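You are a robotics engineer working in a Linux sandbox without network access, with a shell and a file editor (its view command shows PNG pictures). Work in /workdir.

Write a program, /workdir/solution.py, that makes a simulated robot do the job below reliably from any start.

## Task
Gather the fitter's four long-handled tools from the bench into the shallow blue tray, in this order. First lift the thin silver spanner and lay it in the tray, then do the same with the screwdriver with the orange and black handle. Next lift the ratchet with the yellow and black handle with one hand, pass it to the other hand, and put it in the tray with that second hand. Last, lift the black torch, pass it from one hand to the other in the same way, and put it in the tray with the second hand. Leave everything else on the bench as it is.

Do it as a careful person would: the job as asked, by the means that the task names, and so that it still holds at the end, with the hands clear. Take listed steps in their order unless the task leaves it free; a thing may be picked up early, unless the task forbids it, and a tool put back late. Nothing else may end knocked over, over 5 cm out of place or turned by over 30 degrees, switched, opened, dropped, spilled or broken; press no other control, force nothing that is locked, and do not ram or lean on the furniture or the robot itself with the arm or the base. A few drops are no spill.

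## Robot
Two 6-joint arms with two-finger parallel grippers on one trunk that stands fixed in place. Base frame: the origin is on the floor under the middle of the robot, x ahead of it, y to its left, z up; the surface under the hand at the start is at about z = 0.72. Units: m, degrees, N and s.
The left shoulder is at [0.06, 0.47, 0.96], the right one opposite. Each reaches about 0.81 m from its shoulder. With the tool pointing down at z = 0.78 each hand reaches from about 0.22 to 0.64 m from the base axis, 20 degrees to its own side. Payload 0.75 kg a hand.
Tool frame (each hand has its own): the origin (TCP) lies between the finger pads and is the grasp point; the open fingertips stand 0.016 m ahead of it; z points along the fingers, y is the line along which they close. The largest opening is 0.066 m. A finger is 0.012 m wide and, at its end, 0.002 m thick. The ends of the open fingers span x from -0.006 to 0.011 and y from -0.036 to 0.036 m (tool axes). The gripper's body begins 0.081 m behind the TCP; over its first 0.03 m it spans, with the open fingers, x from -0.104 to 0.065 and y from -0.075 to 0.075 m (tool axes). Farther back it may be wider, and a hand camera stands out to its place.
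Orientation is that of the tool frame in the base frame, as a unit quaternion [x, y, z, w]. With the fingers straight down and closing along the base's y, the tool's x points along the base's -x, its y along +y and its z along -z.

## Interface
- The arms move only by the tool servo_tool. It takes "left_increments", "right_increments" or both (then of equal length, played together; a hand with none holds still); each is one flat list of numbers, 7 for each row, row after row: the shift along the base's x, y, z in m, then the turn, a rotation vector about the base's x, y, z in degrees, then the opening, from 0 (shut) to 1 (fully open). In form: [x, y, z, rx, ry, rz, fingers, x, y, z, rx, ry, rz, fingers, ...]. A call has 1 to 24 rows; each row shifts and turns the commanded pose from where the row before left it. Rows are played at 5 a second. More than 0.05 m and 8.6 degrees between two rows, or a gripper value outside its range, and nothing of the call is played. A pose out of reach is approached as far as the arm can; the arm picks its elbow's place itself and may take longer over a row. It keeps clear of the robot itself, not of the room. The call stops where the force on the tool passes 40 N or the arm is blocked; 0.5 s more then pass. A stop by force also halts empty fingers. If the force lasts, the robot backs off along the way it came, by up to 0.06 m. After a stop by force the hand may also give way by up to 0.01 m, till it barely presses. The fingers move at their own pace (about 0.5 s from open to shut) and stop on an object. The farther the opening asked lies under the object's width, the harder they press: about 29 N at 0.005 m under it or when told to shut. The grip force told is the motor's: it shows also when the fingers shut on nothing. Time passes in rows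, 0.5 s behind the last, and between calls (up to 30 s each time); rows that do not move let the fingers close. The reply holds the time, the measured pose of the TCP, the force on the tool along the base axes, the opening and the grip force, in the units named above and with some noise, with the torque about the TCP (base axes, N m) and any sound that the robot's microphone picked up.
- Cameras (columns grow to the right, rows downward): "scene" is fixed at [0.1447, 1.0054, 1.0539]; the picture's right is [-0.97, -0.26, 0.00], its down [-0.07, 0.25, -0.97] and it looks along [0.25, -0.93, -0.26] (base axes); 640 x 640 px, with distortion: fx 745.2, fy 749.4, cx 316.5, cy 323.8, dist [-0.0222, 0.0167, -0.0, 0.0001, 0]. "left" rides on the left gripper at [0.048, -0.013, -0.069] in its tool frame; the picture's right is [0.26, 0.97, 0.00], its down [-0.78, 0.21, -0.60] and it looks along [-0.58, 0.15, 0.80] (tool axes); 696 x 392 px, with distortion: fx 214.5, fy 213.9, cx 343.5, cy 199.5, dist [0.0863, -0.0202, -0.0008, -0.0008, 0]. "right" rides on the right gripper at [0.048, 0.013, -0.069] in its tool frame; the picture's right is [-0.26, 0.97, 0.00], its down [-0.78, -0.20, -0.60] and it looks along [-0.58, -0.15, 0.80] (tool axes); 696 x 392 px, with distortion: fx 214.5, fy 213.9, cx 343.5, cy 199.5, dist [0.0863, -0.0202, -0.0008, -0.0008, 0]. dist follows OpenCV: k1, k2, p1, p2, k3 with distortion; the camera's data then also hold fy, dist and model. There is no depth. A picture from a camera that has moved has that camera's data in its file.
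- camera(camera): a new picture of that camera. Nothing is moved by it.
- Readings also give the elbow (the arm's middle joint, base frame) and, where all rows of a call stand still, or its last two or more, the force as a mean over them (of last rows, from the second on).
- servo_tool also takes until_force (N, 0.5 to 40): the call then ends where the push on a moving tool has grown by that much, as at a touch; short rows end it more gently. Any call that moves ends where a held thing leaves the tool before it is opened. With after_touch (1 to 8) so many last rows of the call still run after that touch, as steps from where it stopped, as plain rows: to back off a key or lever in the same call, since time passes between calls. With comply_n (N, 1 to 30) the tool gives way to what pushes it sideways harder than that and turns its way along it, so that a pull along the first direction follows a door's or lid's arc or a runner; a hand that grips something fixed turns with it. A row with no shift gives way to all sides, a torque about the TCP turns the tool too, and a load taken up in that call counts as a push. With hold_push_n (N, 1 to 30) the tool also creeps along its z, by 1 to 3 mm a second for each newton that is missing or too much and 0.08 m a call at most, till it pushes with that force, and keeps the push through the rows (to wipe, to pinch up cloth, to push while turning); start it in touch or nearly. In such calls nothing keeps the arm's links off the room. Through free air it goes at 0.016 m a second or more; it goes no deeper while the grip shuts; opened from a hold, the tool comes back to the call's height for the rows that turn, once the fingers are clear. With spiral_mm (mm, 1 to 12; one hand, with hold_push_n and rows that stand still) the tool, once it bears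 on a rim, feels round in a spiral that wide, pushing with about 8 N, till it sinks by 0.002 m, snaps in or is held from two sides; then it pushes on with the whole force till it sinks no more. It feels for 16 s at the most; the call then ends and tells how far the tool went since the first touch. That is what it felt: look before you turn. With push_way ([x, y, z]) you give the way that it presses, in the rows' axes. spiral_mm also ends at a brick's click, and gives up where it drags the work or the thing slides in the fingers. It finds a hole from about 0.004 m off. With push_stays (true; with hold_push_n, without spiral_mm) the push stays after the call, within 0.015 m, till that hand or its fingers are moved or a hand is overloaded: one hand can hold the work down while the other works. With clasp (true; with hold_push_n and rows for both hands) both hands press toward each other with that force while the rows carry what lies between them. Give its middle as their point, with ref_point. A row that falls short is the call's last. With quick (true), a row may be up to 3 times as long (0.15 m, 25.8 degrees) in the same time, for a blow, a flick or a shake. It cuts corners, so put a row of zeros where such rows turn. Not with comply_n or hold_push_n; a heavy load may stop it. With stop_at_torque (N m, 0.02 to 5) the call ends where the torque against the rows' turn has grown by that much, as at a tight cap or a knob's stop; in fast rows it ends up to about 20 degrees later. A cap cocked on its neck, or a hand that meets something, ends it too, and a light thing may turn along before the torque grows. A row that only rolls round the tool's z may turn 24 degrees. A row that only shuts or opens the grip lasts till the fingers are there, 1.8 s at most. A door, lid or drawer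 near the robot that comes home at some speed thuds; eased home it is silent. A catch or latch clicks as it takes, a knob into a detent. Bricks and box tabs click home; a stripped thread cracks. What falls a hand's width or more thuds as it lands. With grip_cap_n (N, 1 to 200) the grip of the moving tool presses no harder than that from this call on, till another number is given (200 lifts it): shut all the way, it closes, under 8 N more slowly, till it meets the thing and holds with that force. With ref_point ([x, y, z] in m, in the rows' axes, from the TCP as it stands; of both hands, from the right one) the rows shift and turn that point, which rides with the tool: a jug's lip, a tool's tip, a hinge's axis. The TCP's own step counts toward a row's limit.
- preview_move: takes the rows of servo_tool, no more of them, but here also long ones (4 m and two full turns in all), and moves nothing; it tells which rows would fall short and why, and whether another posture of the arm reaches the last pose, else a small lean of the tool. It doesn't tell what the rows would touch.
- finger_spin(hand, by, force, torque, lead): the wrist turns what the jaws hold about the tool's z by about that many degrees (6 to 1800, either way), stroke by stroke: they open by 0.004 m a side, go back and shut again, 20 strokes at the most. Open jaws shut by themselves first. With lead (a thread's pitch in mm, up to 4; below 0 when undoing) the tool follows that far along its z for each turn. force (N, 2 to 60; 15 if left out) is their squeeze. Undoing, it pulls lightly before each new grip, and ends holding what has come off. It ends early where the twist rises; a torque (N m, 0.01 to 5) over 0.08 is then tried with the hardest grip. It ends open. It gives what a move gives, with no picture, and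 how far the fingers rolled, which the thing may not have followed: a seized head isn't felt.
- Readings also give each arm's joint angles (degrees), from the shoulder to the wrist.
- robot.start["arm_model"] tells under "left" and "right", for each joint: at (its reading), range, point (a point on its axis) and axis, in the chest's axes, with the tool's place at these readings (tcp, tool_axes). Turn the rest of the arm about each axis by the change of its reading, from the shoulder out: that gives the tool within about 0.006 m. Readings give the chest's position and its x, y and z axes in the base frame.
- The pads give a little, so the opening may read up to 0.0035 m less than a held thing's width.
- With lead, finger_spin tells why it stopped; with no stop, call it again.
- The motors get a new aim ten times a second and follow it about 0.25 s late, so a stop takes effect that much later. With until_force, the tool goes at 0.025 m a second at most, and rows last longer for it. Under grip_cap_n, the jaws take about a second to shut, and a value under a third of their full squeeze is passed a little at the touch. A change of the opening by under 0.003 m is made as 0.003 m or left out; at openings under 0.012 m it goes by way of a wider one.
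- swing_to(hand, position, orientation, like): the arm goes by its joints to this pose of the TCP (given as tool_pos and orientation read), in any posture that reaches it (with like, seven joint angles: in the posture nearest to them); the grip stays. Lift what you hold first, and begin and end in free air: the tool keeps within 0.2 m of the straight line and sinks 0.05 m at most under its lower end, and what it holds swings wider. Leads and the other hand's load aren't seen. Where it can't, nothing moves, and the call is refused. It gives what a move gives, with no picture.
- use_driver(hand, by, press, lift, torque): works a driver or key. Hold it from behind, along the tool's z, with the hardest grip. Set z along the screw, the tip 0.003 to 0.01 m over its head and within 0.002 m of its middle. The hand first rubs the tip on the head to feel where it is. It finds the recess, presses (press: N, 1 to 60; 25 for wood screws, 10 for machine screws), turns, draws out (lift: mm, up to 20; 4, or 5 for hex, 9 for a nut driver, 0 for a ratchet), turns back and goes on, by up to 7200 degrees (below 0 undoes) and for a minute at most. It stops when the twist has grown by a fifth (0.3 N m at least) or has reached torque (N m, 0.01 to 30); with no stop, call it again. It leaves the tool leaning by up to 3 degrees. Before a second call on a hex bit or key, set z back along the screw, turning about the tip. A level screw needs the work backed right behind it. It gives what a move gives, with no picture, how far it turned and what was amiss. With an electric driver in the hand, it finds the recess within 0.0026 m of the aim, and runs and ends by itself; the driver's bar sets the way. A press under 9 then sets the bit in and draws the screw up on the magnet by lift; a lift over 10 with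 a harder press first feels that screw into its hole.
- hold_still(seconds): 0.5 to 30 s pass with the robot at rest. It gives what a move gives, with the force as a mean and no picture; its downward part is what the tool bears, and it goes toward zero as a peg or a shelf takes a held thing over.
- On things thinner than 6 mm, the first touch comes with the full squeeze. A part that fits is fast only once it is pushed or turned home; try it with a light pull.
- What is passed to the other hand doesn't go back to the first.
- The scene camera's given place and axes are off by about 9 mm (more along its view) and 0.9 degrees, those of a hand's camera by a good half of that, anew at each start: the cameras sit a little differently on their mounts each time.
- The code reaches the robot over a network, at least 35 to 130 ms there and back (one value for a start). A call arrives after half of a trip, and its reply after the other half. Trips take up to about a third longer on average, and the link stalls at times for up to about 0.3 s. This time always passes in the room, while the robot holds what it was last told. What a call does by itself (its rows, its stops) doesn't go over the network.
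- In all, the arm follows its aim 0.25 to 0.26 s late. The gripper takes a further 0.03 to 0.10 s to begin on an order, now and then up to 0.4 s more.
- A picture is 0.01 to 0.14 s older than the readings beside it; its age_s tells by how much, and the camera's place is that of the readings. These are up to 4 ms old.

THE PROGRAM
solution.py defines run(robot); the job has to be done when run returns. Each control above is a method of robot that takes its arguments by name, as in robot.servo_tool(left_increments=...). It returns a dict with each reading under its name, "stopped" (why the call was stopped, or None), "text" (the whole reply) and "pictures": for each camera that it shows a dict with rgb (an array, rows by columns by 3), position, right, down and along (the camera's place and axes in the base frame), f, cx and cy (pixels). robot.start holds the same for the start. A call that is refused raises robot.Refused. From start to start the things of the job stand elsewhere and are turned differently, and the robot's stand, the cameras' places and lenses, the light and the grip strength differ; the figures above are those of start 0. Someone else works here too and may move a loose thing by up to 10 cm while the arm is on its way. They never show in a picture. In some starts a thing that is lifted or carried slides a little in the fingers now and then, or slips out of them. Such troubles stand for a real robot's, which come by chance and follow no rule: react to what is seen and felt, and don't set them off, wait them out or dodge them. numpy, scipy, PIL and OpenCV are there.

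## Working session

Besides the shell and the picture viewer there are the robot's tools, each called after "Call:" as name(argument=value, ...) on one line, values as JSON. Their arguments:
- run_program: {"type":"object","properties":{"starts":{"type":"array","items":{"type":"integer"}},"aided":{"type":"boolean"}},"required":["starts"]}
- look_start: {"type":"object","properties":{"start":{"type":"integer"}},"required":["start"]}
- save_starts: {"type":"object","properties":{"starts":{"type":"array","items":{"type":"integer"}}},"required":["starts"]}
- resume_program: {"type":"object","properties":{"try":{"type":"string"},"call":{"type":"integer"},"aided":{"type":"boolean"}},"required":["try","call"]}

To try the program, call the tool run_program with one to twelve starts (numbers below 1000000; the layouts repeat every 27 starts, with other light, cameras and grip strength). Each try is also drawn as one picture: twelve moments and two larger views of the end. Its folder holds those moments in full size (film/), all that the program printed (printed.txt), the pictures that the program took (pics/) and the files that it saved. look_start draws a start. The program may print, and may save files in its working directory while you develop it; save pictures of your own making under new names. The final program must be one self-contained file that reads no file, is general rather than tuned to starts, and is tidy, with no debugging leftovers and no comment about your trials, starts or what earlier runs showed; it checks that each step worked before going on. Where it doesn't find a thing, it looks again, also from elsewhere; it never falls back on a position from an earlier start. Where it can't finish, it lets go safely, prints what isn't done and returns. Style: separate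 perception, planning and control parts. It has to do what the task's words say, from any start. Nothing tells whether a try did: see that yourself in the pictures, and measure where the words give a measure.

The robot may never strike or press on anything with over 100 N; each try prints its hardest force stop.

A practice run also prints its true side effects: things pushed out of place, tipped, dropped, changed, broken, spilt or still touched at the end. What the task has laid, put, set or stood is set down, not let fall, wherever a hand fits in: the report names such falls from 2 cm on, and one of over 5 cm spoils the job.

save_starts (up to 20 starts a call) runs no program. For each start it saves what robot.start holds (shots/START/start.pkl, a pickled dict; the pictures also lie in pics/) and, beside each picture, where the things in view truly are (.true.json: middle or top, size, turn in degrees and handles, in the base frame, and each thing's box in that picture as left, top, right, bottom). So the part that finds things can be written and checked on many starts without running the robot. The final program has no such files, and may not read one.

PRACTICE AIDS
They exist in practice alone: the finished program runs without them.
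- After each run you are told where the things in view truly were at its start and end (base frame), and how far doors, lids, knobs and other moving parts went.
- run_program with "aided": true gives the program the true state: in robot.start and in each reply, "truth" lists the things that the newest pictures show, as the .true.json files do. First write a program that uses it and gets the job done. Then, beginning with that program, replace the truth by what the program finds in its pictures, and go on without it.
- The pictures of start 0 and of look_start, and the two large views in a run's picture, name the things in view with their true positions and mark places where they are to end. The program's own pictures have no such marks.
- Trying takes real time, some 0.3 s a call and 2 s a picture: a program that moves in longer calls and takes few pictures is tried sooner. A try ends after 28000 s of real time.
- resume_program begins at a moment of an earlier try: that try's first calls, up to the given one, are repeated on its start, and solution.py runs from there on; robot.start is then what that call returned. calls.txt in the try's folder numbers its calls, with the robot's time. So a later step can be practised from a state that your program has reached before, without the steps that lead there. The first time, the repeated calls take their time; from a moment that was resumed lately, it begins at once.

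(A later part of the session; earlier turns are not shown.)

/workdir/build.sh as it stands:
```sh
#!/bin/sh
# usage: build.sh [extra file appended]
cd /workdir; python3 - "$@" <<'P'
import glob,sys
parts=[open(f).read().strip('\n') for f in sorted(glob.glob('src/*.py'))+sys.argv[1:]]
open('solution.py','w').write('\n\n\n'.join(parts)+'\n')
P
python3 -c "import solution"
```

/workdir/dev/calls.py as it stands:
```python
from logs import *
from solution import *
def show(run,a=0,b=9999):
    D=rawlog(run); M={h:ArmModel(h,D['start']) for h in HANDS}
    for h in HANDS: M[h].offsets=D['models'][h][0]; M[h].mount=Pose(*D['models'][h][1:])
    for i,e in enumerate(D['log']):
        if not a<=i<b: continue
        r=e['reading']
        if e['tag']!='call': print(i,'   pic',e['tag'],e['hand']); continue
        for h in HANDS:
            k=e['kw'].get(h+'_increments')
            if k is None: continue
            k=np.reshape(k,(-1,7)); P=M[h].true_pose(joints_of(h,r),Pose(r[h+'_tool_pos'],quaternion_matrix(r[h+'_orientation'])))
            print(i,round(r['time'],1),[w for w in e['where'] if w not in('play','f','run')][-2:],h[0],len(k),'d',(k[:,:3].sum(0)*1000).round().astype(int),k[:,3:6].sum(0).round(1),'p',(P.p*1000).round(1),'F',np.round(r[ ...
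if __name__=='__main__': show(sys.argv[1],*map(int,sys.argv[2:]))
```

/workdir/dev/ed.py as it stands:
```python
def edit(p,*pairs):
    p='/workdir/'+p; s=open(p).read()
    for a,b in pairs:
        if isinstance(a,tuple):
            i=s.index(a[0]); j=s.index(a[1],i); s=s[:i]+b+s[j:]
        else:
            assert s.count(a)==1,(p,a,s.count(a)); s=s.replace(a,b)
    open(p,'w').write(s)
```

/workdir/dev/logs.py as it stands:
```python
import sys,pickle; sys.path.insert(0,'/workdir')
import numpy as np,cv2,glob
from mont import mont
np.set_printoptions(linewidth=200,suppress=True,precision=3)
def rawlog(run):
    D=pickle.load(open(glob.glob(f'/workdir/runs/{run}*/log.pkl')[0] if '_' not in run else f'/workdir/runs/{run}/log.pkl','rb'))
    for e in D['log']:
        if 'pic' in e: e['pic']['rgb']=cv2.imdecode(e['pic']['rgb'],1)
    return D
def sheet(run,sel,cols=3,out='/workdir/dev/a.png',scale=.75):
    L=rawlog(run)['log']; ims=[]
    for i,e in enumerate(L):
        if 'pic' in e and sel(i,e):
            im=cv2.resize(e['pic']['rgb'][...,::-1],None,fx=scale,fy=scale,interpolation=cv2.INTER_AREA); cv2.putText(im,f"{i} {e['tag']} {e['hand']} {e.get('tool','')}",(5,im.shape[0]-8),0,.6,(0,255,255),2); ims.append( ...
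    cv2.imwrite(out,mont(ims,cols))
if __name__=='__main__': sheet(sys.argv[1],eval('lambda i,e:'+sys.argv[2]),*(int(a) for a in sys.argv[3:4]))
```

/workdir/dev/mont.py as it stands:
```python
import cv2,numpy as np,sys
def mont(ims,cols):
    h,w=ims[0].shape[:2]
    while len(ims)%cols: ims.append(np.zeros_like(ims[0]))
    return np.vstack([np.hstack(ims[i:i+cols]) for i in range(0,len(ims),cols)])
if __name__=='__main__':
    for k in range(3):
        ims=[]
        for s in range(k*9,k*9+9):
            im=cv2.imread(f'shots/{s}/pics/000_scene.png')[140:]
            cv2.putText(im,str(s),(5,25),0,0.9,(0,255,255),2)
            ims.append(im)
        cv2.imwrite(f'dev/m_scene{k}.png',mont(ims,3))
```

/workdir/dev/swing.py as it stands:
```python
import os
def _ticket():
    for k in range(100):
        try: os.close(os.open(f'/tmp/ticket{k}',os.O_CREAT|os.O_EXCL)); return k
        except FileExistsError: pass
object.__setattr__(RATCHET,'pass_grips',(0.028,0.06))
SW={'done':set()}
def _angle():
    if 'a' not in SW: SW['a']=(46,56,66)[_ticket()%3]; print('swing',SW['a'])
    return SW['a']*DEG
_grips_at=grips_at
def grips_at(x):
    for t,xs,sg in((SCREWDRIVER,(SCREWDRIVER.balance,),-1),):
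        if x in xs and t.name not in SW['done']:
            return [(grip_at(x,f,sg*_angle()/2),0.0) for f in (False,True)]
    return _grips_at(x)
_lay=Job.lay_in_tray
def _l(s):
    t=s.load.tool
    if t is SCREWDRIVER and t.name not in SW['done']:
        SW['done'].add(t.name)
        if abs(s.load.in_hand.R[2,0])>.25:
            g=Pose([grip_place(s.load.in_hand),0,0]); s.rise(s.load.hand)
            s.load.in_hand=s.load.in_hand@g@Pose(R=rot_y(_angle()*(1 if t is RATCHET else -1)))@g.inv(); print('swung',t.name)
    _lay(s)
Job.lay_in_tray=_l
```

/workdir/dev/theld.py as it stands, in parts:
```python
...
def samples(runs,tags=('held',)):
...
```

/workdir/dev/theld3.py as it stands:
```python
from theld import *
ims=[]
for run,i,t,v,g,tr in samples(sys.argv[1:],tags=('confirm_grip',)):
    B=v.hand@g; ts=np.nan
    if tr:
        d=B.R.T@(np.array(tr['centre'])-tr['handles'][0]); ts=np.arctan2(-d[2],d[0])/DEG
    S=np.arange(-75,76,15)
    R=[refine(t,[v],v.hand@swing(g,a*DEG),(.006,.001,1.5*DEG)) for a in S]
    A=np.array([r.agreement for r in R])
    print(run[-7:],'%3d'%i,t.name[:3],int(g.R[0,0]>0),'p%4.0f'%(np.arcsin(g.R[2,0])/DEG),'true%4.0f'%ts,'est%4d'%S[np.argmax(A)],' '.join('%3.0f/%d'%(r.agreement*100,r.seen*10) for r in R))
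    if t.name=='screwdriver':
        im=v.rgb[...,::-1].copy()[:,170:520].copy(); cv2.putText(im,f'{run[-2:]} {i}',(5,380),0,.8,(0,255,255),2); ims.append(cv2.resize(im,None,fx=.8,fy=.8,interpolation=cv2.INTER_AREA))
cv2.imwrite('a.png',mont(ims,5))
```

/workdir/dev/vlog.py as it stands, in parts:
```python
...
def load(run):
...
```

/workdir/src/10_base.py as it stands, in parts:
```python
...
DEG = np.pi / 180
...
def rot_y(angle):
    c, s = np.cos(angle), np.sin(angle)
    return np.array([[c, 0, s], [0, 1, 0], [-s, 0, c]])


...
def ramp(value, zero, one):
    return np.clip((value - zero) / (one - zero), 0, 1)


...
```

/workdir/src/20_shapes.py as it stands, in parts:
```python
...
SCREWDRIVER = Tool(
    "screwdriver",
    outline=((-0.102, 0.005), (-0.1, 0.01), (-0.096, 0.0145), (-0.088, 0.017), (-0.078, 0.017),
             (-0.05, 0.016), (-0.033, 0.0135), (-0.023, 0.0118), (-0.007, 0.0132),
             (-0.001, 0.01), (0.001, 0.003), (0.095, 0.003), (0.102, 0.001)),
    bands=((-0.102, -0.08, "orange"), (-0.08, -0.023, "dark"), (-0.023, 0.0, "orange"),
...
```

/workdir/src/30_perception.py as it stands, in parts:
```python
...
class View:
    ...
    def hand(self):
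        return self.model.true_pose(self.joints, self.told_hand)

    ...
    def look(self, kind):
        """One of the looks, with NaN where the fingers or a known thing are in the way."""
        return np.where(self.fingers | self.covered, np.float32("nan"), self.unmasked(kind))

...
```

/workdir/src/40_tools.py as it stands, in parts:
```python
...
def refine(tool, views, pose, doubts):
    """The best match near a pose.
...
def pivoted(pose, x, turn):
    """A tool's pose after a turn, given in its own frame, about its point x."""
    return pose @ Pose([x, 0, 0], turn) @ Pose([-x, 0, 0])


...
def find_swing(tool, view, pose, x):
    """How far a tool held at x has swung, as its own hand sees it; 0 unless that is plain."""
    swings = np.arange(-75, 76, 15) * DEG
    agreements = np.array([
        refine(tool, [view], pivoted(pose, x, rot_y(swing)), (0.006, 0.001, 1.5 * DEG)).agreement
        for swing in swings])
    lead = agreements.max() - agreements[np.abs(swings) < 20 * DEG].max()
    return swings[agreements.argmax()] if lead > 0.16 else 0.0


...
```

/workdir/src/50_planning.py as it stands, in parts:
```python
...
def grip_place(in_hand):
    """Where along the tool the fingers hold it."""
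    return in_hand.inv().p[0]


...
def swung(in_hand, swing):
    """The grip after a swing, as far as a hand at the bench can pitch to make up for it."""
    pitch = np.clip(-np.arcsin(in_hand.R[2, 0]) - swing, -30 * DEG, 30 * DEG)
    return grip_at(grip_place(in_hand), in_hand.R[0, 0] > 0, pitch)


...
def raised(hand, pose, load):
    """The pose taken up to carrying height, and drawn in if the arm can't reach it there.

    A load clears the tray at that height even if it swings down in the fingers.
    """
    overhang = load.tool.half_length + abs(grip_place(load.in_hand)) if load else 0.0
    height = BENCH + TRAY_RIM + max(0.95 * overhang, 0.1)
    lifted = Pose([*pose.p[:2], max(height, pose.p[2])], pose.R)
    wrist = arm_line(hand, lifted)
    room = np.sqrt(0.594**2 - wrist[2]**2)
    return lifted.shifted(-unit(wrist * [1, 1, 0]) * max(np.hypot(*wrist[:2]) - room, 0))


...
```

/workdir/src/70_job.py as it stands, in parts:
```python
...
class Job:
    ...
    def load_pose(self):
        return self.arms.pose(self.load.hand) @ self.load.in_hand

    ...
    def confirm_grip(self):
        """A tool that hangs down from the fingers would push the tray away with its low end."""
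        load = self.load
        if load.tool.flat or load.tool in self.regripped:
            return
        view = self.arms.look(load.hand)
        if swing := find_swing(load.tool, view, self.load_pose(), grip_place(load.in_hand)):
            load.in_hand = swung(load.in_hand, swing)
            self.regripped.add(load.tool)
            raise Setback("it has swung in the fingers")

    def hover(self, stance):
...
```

```bash
cd /workdir/dev && python3 - <<'E'
from ed import edit
edit('src/40_tools.py',
('''    """How far a tool held at x has swung, as its own hand sees it; 0 unless that is plain."""
''','''    """How far a tool held at x has swung, as its own hand sees it; None if it isn't made out."""
'''),
('''    lead = agreements.max() - agreements[np.abs(swings) < 20 * DEG].max()
    return swings[agreements.argmax()] if lead > 0.16 else 0.0
''','''    as_held = agreements[np.abs(swings) < 20 * DEG].max()
    if agreements.max() > as_held + 0.16:
        return swings[agreements.argmax()]
    return 0.0 if as_held > 0.65 * tool.full_agreement else None
'''))
edit('src/70_job.py',
('''        view = self.arms.look(load.hand)
        if swing := find_swing(load.tool, view, self.load_pose(), grip_place(load.in_hand)):
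            load.in_hand = swung(load.in_hand, swing)
''','''        view = self.arms.look(load.hand)
        swing = find_swing(load.tool, view, self.load_pose(), grip_place(load.in_hand))
        end_on = swing is None and load.tool is SCREWDRIVER     # the others may just be too dark
        if swing or end_on:
            load.in_hand = swung(load.in_hand, swing or 0.0)
'''))
E
cd .. && rm -f /tmp/ticket* && ./build.sh dev/spy.py dev/swing.py && sed -i 's/^object.__setattr__(RATCHET.*$//' dev/swing.py && ./build.sh dev/spy.py dev/swing.py
```

```text
(no output)
```

Call:
run_program(starts=[6,16,13,9], aided=true)

```text
start 6: the program ran to its end; ended at 227 s after 112 calls; force stops 0; side effects: work tray was pushed out of place; picture: runs/034_start6/film.png
truly, at the start (base frame, m): spanner middle [0.352, -0.295, 0.724], turned 164.0 degrees; work tray top [0.322, -0.053, 0.722], turned 109.0 degrees; cross screwdriver middle [0.362, 0.359, 0.735], turned -15.0 degrees; ratchet middle [0.348, 0.197, 0.736], turned 29.0 degrees; work tray middle [0.322, -0.053, 0.731], turned 109.0 degrees; torch middle [0.421, 0.572, 0.742], turned 157.0 degrees; cleaner spray bottle trigger middle [0.504, -0.194, 0.9], turned to -0.0 degrees (shut 0.0, open 20.0); rubber stamp middle [0.53, 0.429, 0.759], turned -80.0 degrees; metal sleeve middle [0.56, 0.309, 0.755], turned -90.0 degrees; red-taped reject bush middle [0.58, -0.01, 0.756], turned -90.0 degrees; cleaner spray bottle middle [0.52, -0.221, 0.832], turned -60.0 degrees; grooved bush middle [0.6, 0.11, 0.756], turned -90.0 degrees; marker pen middle [0.655, 0.55, 0.729], turned -96.0 degrees
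truly, at the end (base frame, m): spanner middle [0.253, -0.121, 0.728], turned -49.0 degrees; work tray top [0.277, -0.119, 0.722], turned 130.0 degrees; cross screwdriver middle [0.428, 0.087, 0.735], turned 130.0 degrees; ratchet middle [0.348, 0.197, 0.736], turned 29.0 degrees; work tray middle [0.277, -0.119, 0.731], turned 130.0 degrees; torch middle [0.421, 0.572, 0.742], turned 157.0 degrees; oil bottle cap middle [0.53, -0.391, 0.897], turned -90.0 degrees; way oil bottle middle [0.53, -0.391, 0.811], turned -90.0 degrees; rubber stamp middle [0.53, 0.429, 0.759], turned -80.0 degrees; cleaner spray bottle middle [0.52, -0.221, 0.832], turned -60.0 degrees; metal sleeve middle [0.56, 0.309, 0.755], turned -90.0 degrees
truly, parts that move: cleaner spray bottle trigger turns from 0 (shut) to 20 (open) degrees: -0 at the start, -0 to -0 on the way, -0 at the end; gauge plunger slides from 0 (shut) to 14 (open) mm: -0 at the start, -0 to -0 on the way, -0 at the end; parts scale tare button slides from 0 (shut) to 2 (open) mm: -0 at the start, -0 to -0 on the way, -0 at the end; press ram slides from 0 (shut) to 19 (open) mm: 0 at the start, 0 to 0 on the way, 0 at the end; press lever turns from 0 (shut) to 58 (open) degrees: -0 at the start, -0 to -0 on the way, -0 at the end
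The spanner: it has been moved.
swing 66
swung screwdriver
Stopped: unsupported operand type(s) for /: 'NoneType' and 'float'.
Not seen in the tray: screwdriver, ratchet, torch.

start 16: the program ran to its end; ended at 503 s after 243 calls; force stops 0; side effects: none; picture: runs/034_start16/film.png
truly, at the start (base frame, m): spanner middle [0.405, -0.291, 0.724], turned 11.0 degrees; work tray top [0.346, 0.024, 0.722], turned -146.0 degrees; cross screwdriver middle [0.381, 0.378, 0.735], turned 17.0 degrees; ratchet middle [0.504, 0.253, 0.736], turned -176.0 degrees; work tray middle [0.346, 0.024, 0.731], turned -146.0 degrees; torch middle [0.292, 0.558, 0.742], turned 169.0 degrees; cleaner spray bottle trigger middle [0.554, -0.155, 0.9], turned to -0.0 degrees (shut 0.0, open 20.0); cleaner spray bottle middle [0.57, -0.182, 0.832], turned -60.0 degrees; rubber stamp middle [0.58, 0.468, 0.759], turned -80.0 degrees; red-taped reject bush middle [0.63, -0.01, 0.756], turned -90.0 degrees; metal sleeve middle [0.61, 0.348, 0.755], turned -90.0 degrees; grooved bush middle [0.65, 0.11, 0.756], turned -90.0 degrees
truly, at the end (base frame, m): spanner middle [0.362, 0.0, 0.728], turned -147.0 degrees; work tray top [0.346, 0.024, 0.722], turned -147.0 degrees; cross screwdriver middle [0.351, 0.03, 0.739], turned -148.0 degrees; ratchet middle [0.364, -0.029, 0.736], turned -147.0 degrees; work tray middle [0.346, 0.024, 0.731], turned -147.0 degrees; torch middle [0.3, 0.05, 0.74], turned 26.0 degrees; oil bottle cap middle [0.58, -0.352, 0.897], turned -90.0 degrees; way oil bottle middle [0.58, -0.352, 0.811], turned -90.0 degrees; cleaner spray bottle trigger middle [0.554, -0.155, 0.9], turned to -0.0 degrees (shut 0.0, open 20.0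); rubber stamp middle [0.58, 0.468, 0.759], turned -80.0 degrees; cleaner spray bottle middle [0.57, -0.182, 0.832], turned -60.0 degrees; metal sleeve middle [0.61, 0.348, 0.755], turned -90.0 degrees
truly, parts that move: cleaner spray bottle trigger turns from 0 (shut) to 20 (open) degrees: -0 at the start, -0 to -0 on the way, -0 at the end; gauge plunger slides from 0 (shut) to 14 (open) mm: -0 at the start, -0 to -0 on the way, -0 at the end; press ram slides from 0 (shut) to 19 (open) mm: 0 at the start, 0 to 0 on the way, 0 at the end; press lever turns from 0 (shut) to 58 (open) degrees: -0 at the start, -0 to -0 on the way, -0 at the end; left bench drawer slides from 0 (shut) to 340 (open) mm: 0 at the start, 0 to 0 on the way, 0 at the end; parts scale tare button slides from 0 (shut) to 2 (open) mm: -0 at the start, -0 to -0 on the way, -0 at the end; right bench drawer slides from 0 (shut) to 340 (open) mm: 0 at the start, 0 to 0 on the way, 0 at the end
The spanner: it has been moved.
swing 46
swung screwdriver
The screwdriver: it has swung in the fingers.
The ratchet: it has swung in the fingers.
All four lie in the tray.

start 13: the program ran to its end; ended at 411 s after 208 calls; force stops 0; side effects: none; picture: runs/034_start13/film.png
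truly, at the start (base frame, m): spanner middle [0.292, -0.258, 0.724], turned -155.0 degrees; work tray top [0.358, -0.001, 0.722], turned 177.0 degrees; cross screwdriver middle [0.477, 0.3, 0.735], turned 0.0 degrees; ratchet middle [0.426, 0.176, 0.736], turned 39.0 degrees; work tray middle [0.358, -0.001, 0.731], turned 177.0 degrees; torch middle [0.458, 0.386, 0.742], turned -159.0 degrees; cleaner spray bottle trigger middle [0.601, -0.233, 0.9], turned to -0.0 degrees (shut 0.0, open 20.0); red-taped reject bush middle [0.63, 0.04, 0.756], turned -90.0 degrees; rubber stamp middle [0.627, 0.39, 0.759], turned -80.0 degrees; metal sleeve middle [0.657, 0.27, 0.755], turned -90.0 degrees; grooved bush middle [0.65, 0.16, 0.756], turned -90.0 degrees; cleaner spray bottle middle [0.617, -0.26, 0.832], turned -60.0 degrees
truly, at the end (base frame, m): spanner middle [0.377, -0.013, 0.728], turned 176.0 degrees; work tray top [0.358, -0.001, 0.722], turned 177.0 degrees; cross screwdriver middle [0.351, 0.009, 0.739], turned 178.0 degrees; ratchet middle [0.351, 0.051, 0.736], turned 178.0 degrees; work tray middle [0.358, -0.001, 0.731], turned 177.0 degrees; torch middle [0.335, -0.041, 0.739], turned -6.0 degrees; oil bottle cap middle [0.627, -0.43, 0.897], turned -90.0 degrees; cleaner spray bottle trigger middle [0.601, -0.233, 0.9], turned to -0.0 degrees (shut 0.0, open 20.0); way oil bottle middle [0.627, -0.43, 0.811], turned -90.0 degrees; cleaner spray bottle middle [0.617, -0.26, 0.832], turned -60.0 degrees; rubber stamp middle [0.627, 0.39, 0.759], turned -80.0 degrees
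truly, parts that move: cleaner spray bottle trigger turns from 0 (shut) to 20 (open) degrees: -0 at the start, -0 to -0 on the way, -0 at the end; gauge plunger slides from 0 (shut) to 14 (open) mm: -0 at the start, -0 to -0 on the way, -0 at the end; press lever turns from 0 (shut) to 58 (open) degrees: -0 at the start, -0 to -0 on the way, -0 at the end; press ram slides from 0 (shut) to 19 (open) mm: 0 at the start, 0 to 0 on the way, 0 at the end; left bench drawer slides from 0 (shut) to 340 (open) mm: 0 at the start, 0 to 0 on the way, 0 at the end; right bench drawer slides from 0 (shut) to 340 (open) mm: 0 at the start, 0 to 0 on the way, 0 at the end; parts scale tare button slides from 0 (shut) to 2 (open) mm: -0 at the start, -0 to -0 on the way, -0 at the end
swing 46
swung screwdriver
The screwdriver: it has swung in the fingers.
All four lie in the tray.

start 9: the program ran to its end; ended at 189 s after 96 calls; force stops 0; side effects: none; picture: runs/034_start9/film.png
truly, at the start (base frame, m): spanner middle [0.395, -0.287, 0.724], turned 115.0 degrees; work tray top [0.37, 0.049, 0.722], turned -161.0 degrees; cross screwdriver middle [0.33, 0.401, 0.735], turned -36.0 degrees; ratchet middle [0.448, 0.269, 0.736], turned 173.0 degrees; work tray middle [0.37, 0.049, 0.731], turned -161.0 degrees; torch middle [0.388, 0.669, 0.742], turned 113.0 degrees; cleaner spray bottle trigger middle [0.554, -0.105, 0.9], turned to -0.0 degrees (shut 0.0, open 20.0); cleaner spray bottle middle [0.57, -0.132, 0.832], turned -60.0 degrees; red-taped reject bush middle [0.63, -0.01, 0.756], turned -90.0 degrees; metal sleeve middle [0.61, 0.398, 0.755], turned -90.0 degrees; grooved bush middle [0.65, 0.11, 0.756], turned -90.0 degrees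; rubber stamp middle [0.58, 0.518, 0.759], turned -80.0 degrees; right bench drawer middle [0.395, -0.207, 0.594], slid to 0.0 (shut 0.0, open 0.34)
truly, at the end (base frame, m): spanner middle [0.353, 0.031, 0.728], turned -160.0 degrees; work tray top [0.37, 0.05, 0.722], turned -161.0 degrees; cross screwdriver middle [0.376, 0.379, 0.735], turned 0.0 degrees; ratchet middle [0.448, 0.269, 0.736], turned 173.0 degrees; work tray middle [0.37, 0.05, 0.731], turned -161.0 degrees; torch middle [0.388, 0.669, 0.742], turned 113.0 degrees; oil bottle cap middle [0.58, -0.302, 0.897], turned -90.0 degrees; way oil bottle middle [0.58, -0.302, 0.811], turned -90.0 degrees; rubber stamp middle [0.58, 0.518, 0.759], turned -80.0 degrees; metal sleeve middle [0.61, 0.398, 0.755], turned -90.0 degrees; cleaner spray bottle trigger middle [0.554, -0.105, 0.9], turned to -0.0 degrees (shut 0.0, open 20.0)
truly, parts that move: cleaner spray bottle trigger turns from 0 (shut) to 20 (open) degrees: -0 at the start, -0 to -0 on the way, -0 at the end; right bench drawer slides from 0 (shut) to 340 (open) mm: 0 at the start, 0 to 0 on the way, 0 at the end; gauge plunger slides from 0 (shut) to 14 (open) mm: -0 at the start, -0 to -0 on the way, -0 at the end; press ram slides from 0 (shut) to 19 (open) mm: 0 at the start, 0 to 0 on the way, 0 at the end; press lever turns from 0 (shut) to 58 (open) degrees: -0 at the start, -0 to -0 on the way, -0 at the end; left bench drawer slides from 0 (shut) to 340 (open) mm: 0 at the start, 0 to 0 on the way, 0 at the end; parts scale tare button slides from 0 (shut) to 2 (open) mm: -0 at the start, -0 to -0 on the way, -0 at the end
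swing 56
swung screwdriver
Stopped: unsupported operand type(s) for /: 'NoneType' and 'float'.
Not seen in the tray: screwdriver, ratchet, torch.
```

```bash
cd /workdir && grep -n "find_swing" -B1 -A3 dev/spy.py; grep -n "/ *DEG" src/*.py; ./build.sh; cd dev; python3 theld3.py ../runs/034_start16 ../runs/034_start13; cat > /tmp/v.py <<'E'
import sys; sys.path.insert(0,'/workdir/dev')
from theld import *
ims=[v.rgb[...,::-1].copy() for run,i,t,v,g,tr in samples(['../runs/034_start16'],tags=('confirm_grip',))]
cv2.imwrite('a.png',mont(ims,2))
E
python3 /tmp/v.py
```

```text
26-_wrap(None,'fit_offered',lambda r,t,v,p,x:f"{t.name} {_fmt(r)}"+(f" d {(p.local(r.pose.apply([x,0,0]))*1000-[x*1000,0,0]).round()} swing {((r.pose.yaw-p.yaw)/DEG+180)%360-180:.0f} x {x:.3f}" if r else ''))
27:_wrap(None,'find_swing',lambda r,t,*a:f'{t.name} {r/DEG:.0f}')
28-_wrap(None,'still_there',lambda r,t,v,p:f"{t.name} {r} {_fmt(refine(t,[v],p,(0.001,0.0015,0.7*DEG)))}")
29-_wrap(None,'calibrate',lambda r,*a:f"{r[1]} {r[0].p.round(3)} {r[0].yaw/DEG:.1f}")
30-_wrap(None,'find_posts',lambda r,*a:len(r))
src/50_planning.py:43:    beyond = np.maximum(JOINT_RANGE[:, 0] - joints, joints - JOINT_RANGE[:, 1]) / DEG
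start16  98 scr 1 p -23 true  44 est  45  39/4  26/5  10/4  12/4  20/4  28/4  29/4  48/4  75/4  62/4  40/5
start16 158 rat 0 p   0 true   6 est  60   9/6  16/3  28/2  42/1  45/1  62/1  57/1  51/1  41/1  94/0   0/0
start16 219 tor 0 p  -0 true   8 est   0  27/3  30/4  30/3  35/3  36/5  49/5  46/4  22/5  25/6   9/3  21/5
start13  84 scr 1 p -23 true  45 est  45  36/5  27/5  10/4  14/5  23/4  27/4  28/4  51/4  77/4  63/5  47/6
start13 146 rat 0 p   0 true   3 est   0   3/7  21/5  45/3  56/2  55/2  67/2  60/2  38/2  16/2  16/0  -7/0
start13 183 tor 1 p  -0 true   8 est -15  36/3  49/1  43/1  47/2  63/2  55/2  46/2  45/3  45/4  32/5  27/6
```

View /workdir/dev/a.png

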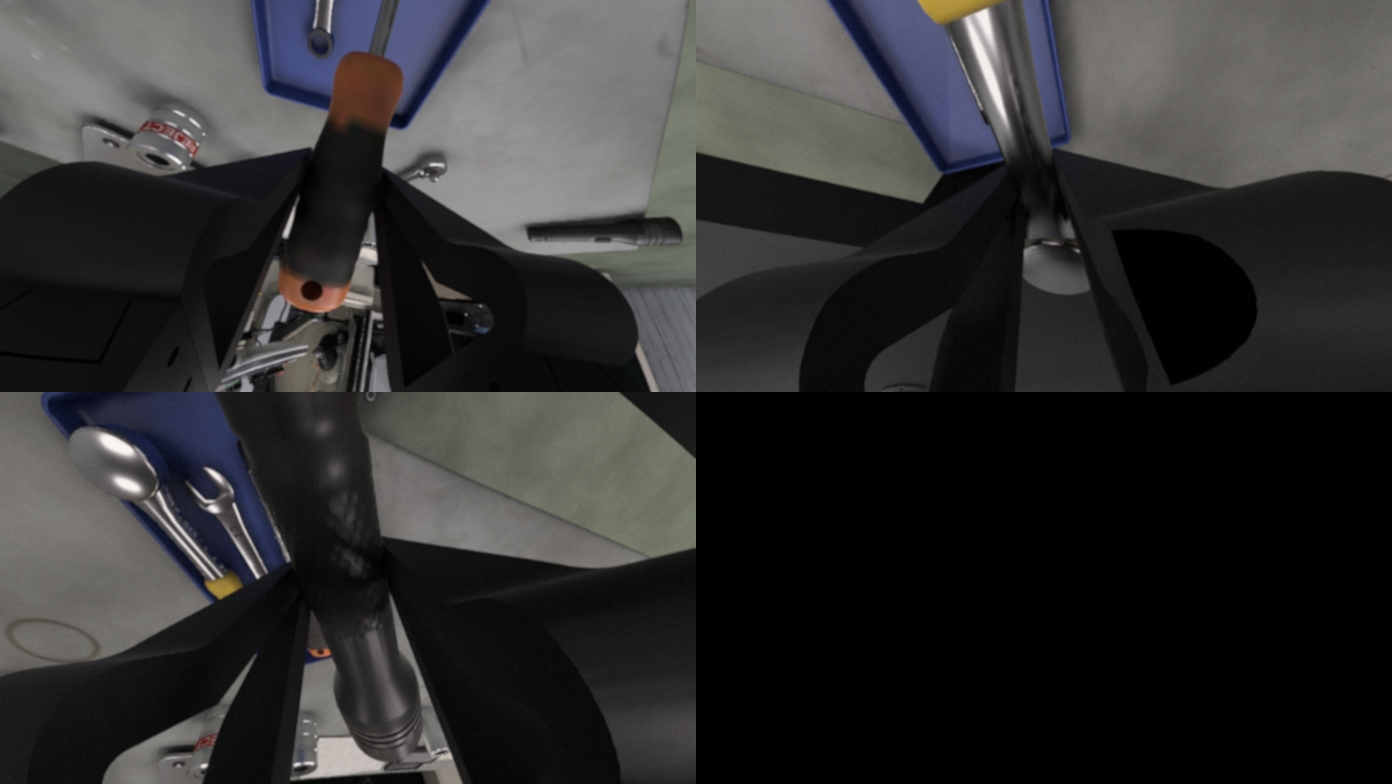

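```bash
cd /workdir && sed -i "s|f'{t.name} {r/DEG:.0f}')|f'{t.name} {r and round(r/DEG)}')|" dev/spy.py && cd dev && cat > /tmp/w.py <<'E'
import sys; sys.path.insert(0,'/workdir/dev')
from logs import *
for run in ('../runs/034_start6','../runs/033_start6'):
    D=rawlog(run); last=None
    for i,e in enumerate(D['log']):
        tr=[t for t in e.get('truth') or [] if t['name']=='work tray' and 'centre' in t]
        if tr:
            c=np.round(tr[0]['centre'],3)
            if last is None or np.abs(c-last).max()>.003: print(run,i,e['tag'],c); last=c
            seen=(i,e['tag'])
    print([ (i,e['tag']) for i,e in enumerate(D['log']) if e['tag']!='call' and 60<i<100])
E
python3 /tmp/w.py; python3 calls.py ../runs/034_start6 66 100
```

```text
../runs/034_start6 1 survey [ 0.322 -0.053  0.731]
../runs/034_start6 99 confirm_grip [ 0.279 -0.117  0.731]
[(66, 'confirm'), (73, 'watch_tray'), (83, 'inspect'), (86, 'inspect'), (89, 'confirm'), (93, 'confirm'), (99, 'confirm_grip')]
../runs/033_start6 1 survey [ 0.322 -0.053  0.731]
../runs/033_start6 86 confirm_grip [ 0.259 -0.104  0.731]
[(62, 'watch_tray'), (72, 'inspect'), (75, 'inspect'), (77, 'confirm'), (80, 'confirm'), (86, 'confirm_grip'), (89, 'watch_tray'), (92, 'confirm_grip'), (98, 'watch_tray')]
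66    pic confirm right
67 127.0 ['shut_on', 'set_opening'] r 3 d [0 0 0] [0. 0. 0.] p [ 310.4 -238.8  736. ] F [ 1  0 16] o 0.0128 q [ 43  28 123  -2  31  55] 
68 129.2 ['rise', 'follow'] r 8 d [  7   5 118] [ 1.3 -1.8 -0.2] p [ 309.5 -238.4  837.4] F [ -2  -1 -12] o 0.0128 q [ 43  12 120  -2  50  55] 
69 135.3 ['travel', 'follow'] r 24 d [-13 188  -4] [ -0.    3.9 120.3] p [298.5 -49.5 840.6] F [ -9 -17   1] o 0.0128 q [ 60  34  83   0  65 -48] 
70 136.4 ['travel', 'follow'] r 2 d [0 8 0] [0.  0.1 5.2] p [298.  -41.5 840.8] F [-11 -20   0] o 0.0128 q [ 61  35  81   0  66 -54] 
71 138.0 ['hover', 'follow'] r 5 d [ -2  -3 -61] [-0.4 -0.3  0.5] p [297.  -39.1 783.8] F [3 3 4] o 0.0128 q [ 61  41  82  -1  58 -54] 
72 141.3 ['travel', 'follow'] l 12 d [ -11   58 -117] [-34.7   1.6  -2. ] p [258.3 459.2 889.3] F [3 1 7] o 0.0 q [ 26  -9 144 -32  67  68] 
73    pic watch_tray left
74 142.8 ['settle', 'follow'] r 3 d [10 -6 20] [ 2.3 -1.4 -0.4] p [301.5 -50.5 784.1] F [11 19 -9] o 0.0128 q [ 60  40  85  -1  57 -54] 
75 144.3 ['close_in', 'follow'] r 4 d [ -3  -5 -51] [-1.7  1.3  0. ] p [303.6 -50.6 754. ] F [2 2 6] o 0.0128 q [ 60  43  86  -1  52 -54] 
76 145.5 ['close_in', 'close_in'] r 3 d [ -1   5 -14] [0.3 0.2 0.1] p [302.2 -50.1 739.3] F [-10 -16  11] o 0.0128 q [ 60  45  85  -1  52 -55] 
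77 146.3 ['close_in', 'close_in'] r 1 d [-2  1 -2] [-0.3 -0.2  0.2] p [303.1 -49.1 739.3] F [ -6 -16  12] o 0.0128 q [ 60  45  85  -1  51 -55] 
78 147.8 ['lower', 'set_opening'] r 3 d [0 0 0] [0. 0. 0.] p [302.4 -47.9 739.4] F [ -9 -18  10] o 0.0208 q [ 60  45  85  -1  52 -54] 
79 149.6 ['withdraw', 'follow'] r 6 d [ 3  5 69] [ 1.9 -1.1 -0.1] p [299.2 -48.1 781.2] F [ 2  2 -9] o 0.0208 q [ 60  40  85  -1  57 -54] 
80 151.0 ['rise', 'follow'] r 4 d [-1 -2 61] [-0.  -0.1 -0.1] p [298.5 -47.9 842.4] F [ -2  -2 -10] o 0.0208 q [ 60  34  83  -1  65 -54] 
81 154.1 ['travel', 'follow'] l 12 d [ 18 -62 122] [34.8 -3.9  2.3] p [ 273.4  399.1 1000.2] F [ 1  1 -9] o 0.066 q [-20 -24 125   1  79  -2] 
82 155.5 ['travel', 'follow'] r 4 d [ 20 -62 -10] [-1.3  0.4 -0.4] p [ 323.5 -105.4  838.9] F [11 16 -6] o 0.066 q [ 54  29  93  -1  61 -60] 
83    pic inspect right
84 161.9 ['travel', 'follow'] r 21 d [ -59 -296  149] [ -0.6  -0.7 -94.5] p [ 267.6 -400.5 1001.6] F [10  5 -1] o 0.066 q [ 19 -25 126  -2  81  -1] 
85 163.9 ['travel', 'follow'] l 7 d [  23  -17 -166] [ 0.3  2.5 -5. ] p [298.9 381.7 844.1] F [4 1 7] o 0.066 q [-21  -2 138   1  44   1] 
86    pic inspect left
87 170.1 ['travel', 'follow'] l 21 d [-17  -9 -47] [  0.2 -32.8  -7.5] p [282.9 375.9 794.2] F [  6 -10 -10] o 0.0568 q [ -38    4  163  129   23 -145] 
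88 171.3 ['settle', 'follow'] l 3 d [-5  1 -9] [ 0.9  1.8 -0.1] p [279.  376.7 787.8] F [3 2 7] o 0.0568 q [ -39    6  163  130   23 -147] 
89    pic confirm left
90 173.1 ['close_in', 'follow'] l 4 d [ 26  -4 -31] [-0.5 -0.8 -0. ] p [300.1 374.3 755.4] F [-7  3  9] o 0.0568 q [ -35   19  159  148   29 -161] 
91 174.3 ['close_in', 'close_in'] l 3 d [  9   0 -11] [-0.1 -0.1  0.3] p [307.6 374.6 745.6] F [-7  2 10] o 0.0568 q [ -33   22  157  151   31 -163] 
92 175.3 ['close_in', 'close_in'] l 1 d [ 2 -1 -2] [-0.1 -0.1  0.3] p [310.8 374.2 743.7] F [-8  3  6] o 0.0568 q [ -33   23  157  151   31 -164] 
93    pic confirm left
94 177.0 ['shut_on', 'set_opening'] l 3 d [0 0 0] [0. 0. 0.] p [312.3 375.1 743.7] F [-4  5  6] o 0.0328 q [ -33   23  156  151   31 -164] 
95 179.4 ['rise', 'follow'] l 9 d [  4  -1 153] [-0.5 -1.6  0.1] p [313.5 374.1 885.5] F [  2   2 -12] o 0.0328 q [-33 -19 153  42  23 -49] 
96 180.5 ['rise', 'follow'] l 2 d [0 0 1] [ 0. -0. -0.] p [313.2 374.2 887.2] F [  2   1 -10] o 0.0328 q [-33 -19 152  41  23 -48] 
97 186.3 ['travel', 'follow'] l 24 d [  13 -319  -12] [-61.   28.9  68.1] p [336.5  60.9 876.1] F [-7 14  1] o 0.0328 q [ -60   19  107   18   24 -142] 
98 189.3 ['travel', 'follow'] l 12 d [   8 -150   -1] [-21.9  28.1  28.1] p [348.7 -91.  873.4] F [-11  21   0] o 0.0328 q [ -62   41   71   -8   34 -164] 
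99    pic confirm_grip left
```

```bash
cd /workdir/dev && cat > theld5.py <<'E'
from theld import *
out=[]
for run,i,t,v,g,tr in samples(sys.argv[1:],tags=('held','confirm_grip')):
    if t.flat: continue
    B=v.hand@g; ts=np.nan
    if tr:
        d=B.R.T@(np.array(tr['centre'])-tr['handles'][0]); ts=np.arctan2(-d[2],d[0])/DEG
    S=np.arange(-75,76,15)
    R=[refine(t,[v],v.hand@swing(g,a*DEG),(.006,.001,1.5*DEG)) for a in S]
    out.append((t.name,run[-11:],i,int(g.R[0,0]>0),ts,np.array([r.agreement for r in R]),np.array([r.seen for r in R])))
pickle.dump(out,open('/tmp/held5.pkl','wb'))
E
time python3 theld5.py ../runs/031_* ../runs/032_* ../runs/033_* ../runs/034_*; python3 - <<'E'
import pickle,numpy as np
out=pickle.load(open('/tmp/held5.pkl','rb')); S=np.arange(-75,76,15)
for o in out:
    A,se=o[5],o[6]; lead=A.max()-A[4:7].max()
    if lead>.08 or abs(o[4])>25: print(o[0][:3],o[1],o[2],o[3],'true %4.0f est %4d lead %.2f'%(o[4],S[A.argmax()],lead),' '.join('%3.0f/%02.0f'%(a*100,s*100) for a,s in zip(A,se)))
E
```

```text
rat 032_start36 211 1 true   -5 est  -45 lead 0.15   3/49  20/02  63/07  16/12  42/18  48/20  46/21  45/22  42/26  42/25  38/26
rat 032_start36 279 1 true  -33 est  -15 lead 0.00   4/65  10/65   8/23  55/07  68/09  51/11  52/12  52/14  46/16  43/16  43/16
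rat 032_start36 281 1 true  -33 est  -30 lead 0.08   3/70   7/64   7/22  66/07  57/09  43/12  45/12  44/14  36/14  45/16  45/16
tor 032_start36 351 1 true   23 est   30 lead 0.26  33/43  28/41  35/46  30/41  30/14  41/23  43/32  69/31  62/32  42/37  42/41
tor 032_start36 353 1 true   23 est   30 lead 0.23  31/42  29/41  30/40  24/44  15/15  34/28  42/29  65/33  62/30  43/38  42/41
scr 032_start40 105 1 true   -2 est  -45 lead 0.10  16/69  19/66  45/48  30/50  28/49  35/51  35/51  30/46  29/47  28/53  27/43
rat 032_start40 188 1 true  -53 est  -60 lead 0.27  10/09  75/02  54/08  57/10  44/13  48/16  48/17  45/18  40/20  37/24  64/11
rat 032_start40 190 1 true  -53 est  -60 lead 0.31  15/16  75/02  56/08  47/11  45/13  42/14  38/16  37/16  37/18  32/24  56/11
tor 032_start40 338 1 true   26 est   45 lead 0.10  30/48  30/47  29/45  20/52  26/51  38/42  24/46  42/44  48/46  37/42  36/43
tor 032_start40 340 1 true   26 est   75 lead 0.12  25/47  26/47  20/46  17/50  27/44  35/46  25/47  44/43  41/41  39/38  47/42
rat 032_start41 179 1 true  -38 est  -45 lead 0.12  19/81  29/35  38/75  18/74  18/72  16/76  26/57  32/53  32/52  31/47  31/52
rat 032_start41 234 1 true  -65 est   45 lead 0.10  35/68  22/61  15/71  18/72  22/53  25/51  31/51  40/55  41/54  40/54  31/53
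rat 032_start43 173 1 true  -53 est  -60 lead 0.18  13/33  72/02  60/08  55/11  53/13  43/15  43/16  43/18  45/20  40/24  38/25
rat 032_start43 175 1 true  -52 est  -60 lead 0.28  12/33  73/02  58/08  51/11  45/13  38/15  41/16  38/18  36/20  36/24  31/22
rat 032_start43 237 1 true  -57 est  -75 lead 0.29  82/06  76/09  57/13  51/16  53/18  49/20  44/23  45/20  47/22  45/20  24/09
rat 032_start43 239 1 true  -58 est  -60 lead 0.32  28/02  75/08  55/13  42/16  43/18  39/20  43/16  42/18  42/20  43/17  17/09
scr 033_start12 80 1 true   53 est   60 lead 0.46  37/49  27/49   8/47  10/36  13/45  23/43  27/43  39/48  61/45  73/45  51/50
scr 033_start13 97 0 true   44 est  -15 lead 0.00  17/58  33/51  36/53  32/58  36/69  33/78  29/94  31/93  24/90  29/91  25/92
rat 033_start13 137 1 true    3 est   60 lead 0.13   9/45  51/02  57/07  27/11  36/19  45/15  46/20  52/18  45/20  59/16  46/22
scr 033_start16 93 0 true   64 est  -45 lead 0.08  22/40  34/46  37/39  30/40  29/59  28/62  24/76  18/90  17/88  20/89  33/91
scr /033_start5 85 1 true   44 est   45 lead 0.41  33/49  31/50   9/46  13/42  18/44  27/44  32/46  59/47  73/49  60/53  37/58
scr /033_start6 86 0 true   63 est   60 lead 0.08  27/40  31/40  31/45  32/40  27/57  30/57  39/51  38/51  44/45  47/39  36/65
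scr /033_start9 97 0 true   53 est  -60 lead 0.08  30/39  41/41  31/40  30/57  32/57  32/61  28/79  31/91  21/89  26/91  15/92
rat /033_start9 140 1 true   10 est  -45 lead 0.13  16/63  12/16  64/07  50/08  49/09  51/15  50/17  54/16  52/18  51/17  56/20
scr 034_start13 84 1 true   45 est   45 lead 0.49  36/53  27/57  10/49  14/51  23/43  27/44  28/45  51/49  77/48  63/51  47/61
scr 034_start16 98 1 true   44 est   45 lead 0.46  39/47  26/52  10/49  12/49  20/42  28/43  29/44  48/47  75/46  62/49  40/58
rat 034_start16 158 0 true    6 est   60 lead 0.32   9/67  16/40  28/21  42/17  45/13  62/13  57/13  51/12  41/14  94/01   0/00
scr /034_start6 99 0 true   62 est   45 lead 0.02  27/40  32/41  36/46  32/51  35/57  30/60  27/60  27/61  37/58  36/61  32/79
scr /034_start9 84 0 true   53 est  -60 lead 0.07  29/41  40/41  31/40  30/41  33/59  32/63  29/79  28/91  20/88  28/84  26/55
real	1m39.104s
user	1m38.343s
sys	0m0.627s
```

```bash
cd /workdir/dev && python3 - <<'E'
from ed import edit
edit('src/40_tools.py',
('''    """How far a tool held at x has swung, as its own hand sees it; None if it isn't made out."""
    swings = np.arange(-75, 76, 15) * DEG
    agreements = np.array([
        refine(tool, [view], pivoted(pose, x, rot_y(swing)), (0.006, 0.001, 1.5 * DEG)).agreement
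        for swing in swings])
''','''    """How far the long end of a tool held at x has swung down, as its own hand sees it.

    Gives 0 unless a swing is plain, and None if the tool isn't made out at all.
    """
    swings = np.arange(-15, 76, 15) * np.copysign(DEG, -x)
    sightings = [refine(tool, [view], pivoted(pose, x, rot_y(swing)), (0.006, 0.001, 1.5 * DEG))
                 for swing in swings]
    agreements = np.array([one.agreement * ramp(one.seen, 0, 0.08) for one in sightings])
'''))
edit('src/50_planning.py',('max(0.95 * overhang, 0.1)','max(overhang + 0.012, 0.1)'))
E
python3 - <<'E'
import pickle,numpy as np
out=pickle.load(open('/tmp/held5.pkl','rb')); S=np.arange(-75,76,15)
FA={'screwdriver':.62,'ratchet':.61,'torch':.55}
for o in out:
    A=o[5]*np.clip(o[6]/.08,0,1); m=(S<=15) if o[0]=='ratchet' else (S>=-15)
    h=A[4:7].max(); lead=A[m].max()-h
    r=S[m][A[m].argmax()] if lead>.16 else (None if h<.65*FA[o[0]] and o[0]=='screwdriver' else 0)
    if r!=0 or abs(o[4])>25: print(o[0][:3],o[1],o[2],o[3],'true %4.0f'%o[4],r,'%.2f'%lead)
print(len(out))
E
cd .. && rm -f /tmp/ticket* && ./build.sh dev/spy.py dev/swing.py
```

```text
rat 032_start36 279 1 true  -33 0 0.00
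rat 032_start36 281 1 true  -33 0 0.00
tor 032_start36 351 1 true   23 30 0.26
tor 032_start36 353 1 true   23 30 0.23
scr 032_start40 105 1 true   -2 None 0.00
scr 032_start40 108 1 true   -2 None 0.00
rat 032_start40 188 1 true  -53 0 0.09
rat 032_start40 190 1 true  -53 0 0.12
tor 032_start40 338 1 true   26 0 0.10
tor 032_start40 340 1 true   26 0 0.12
rat 032_start41 179 1 true  -38 0 0.12
rat 032_start41 234 1 true  -65 0 0.04
rat 032_start43 173 1 true  -53 0 0.07
rat 032_start43 175 1 true  -52 0 0.12
rat 032_start43 237 1 true  -57 -60 0.24
rat 032_start43 239 1 true  -58 -60 0.32
scr 033_start12 80 1 true   53 60 0.46
scr 033_start13 97 0 true   44 None 0.00
scr 033_start16 93 0 true   64 None 0.04
scr /033_start5 85 1 true   44 45 0.41
scr /033_start6 86 0 true   63 None 0.08
scr /033_start9 97 0 true   53 None 0.00
scr 034_start13 84 1 true   45 45 0.49
scr 034_start16 98 1 true   44 45 0.46
scr /034_start6 99 0 true   62 None 0.02
scr /034_start9 84 0 true   53 None 0.00
122
```

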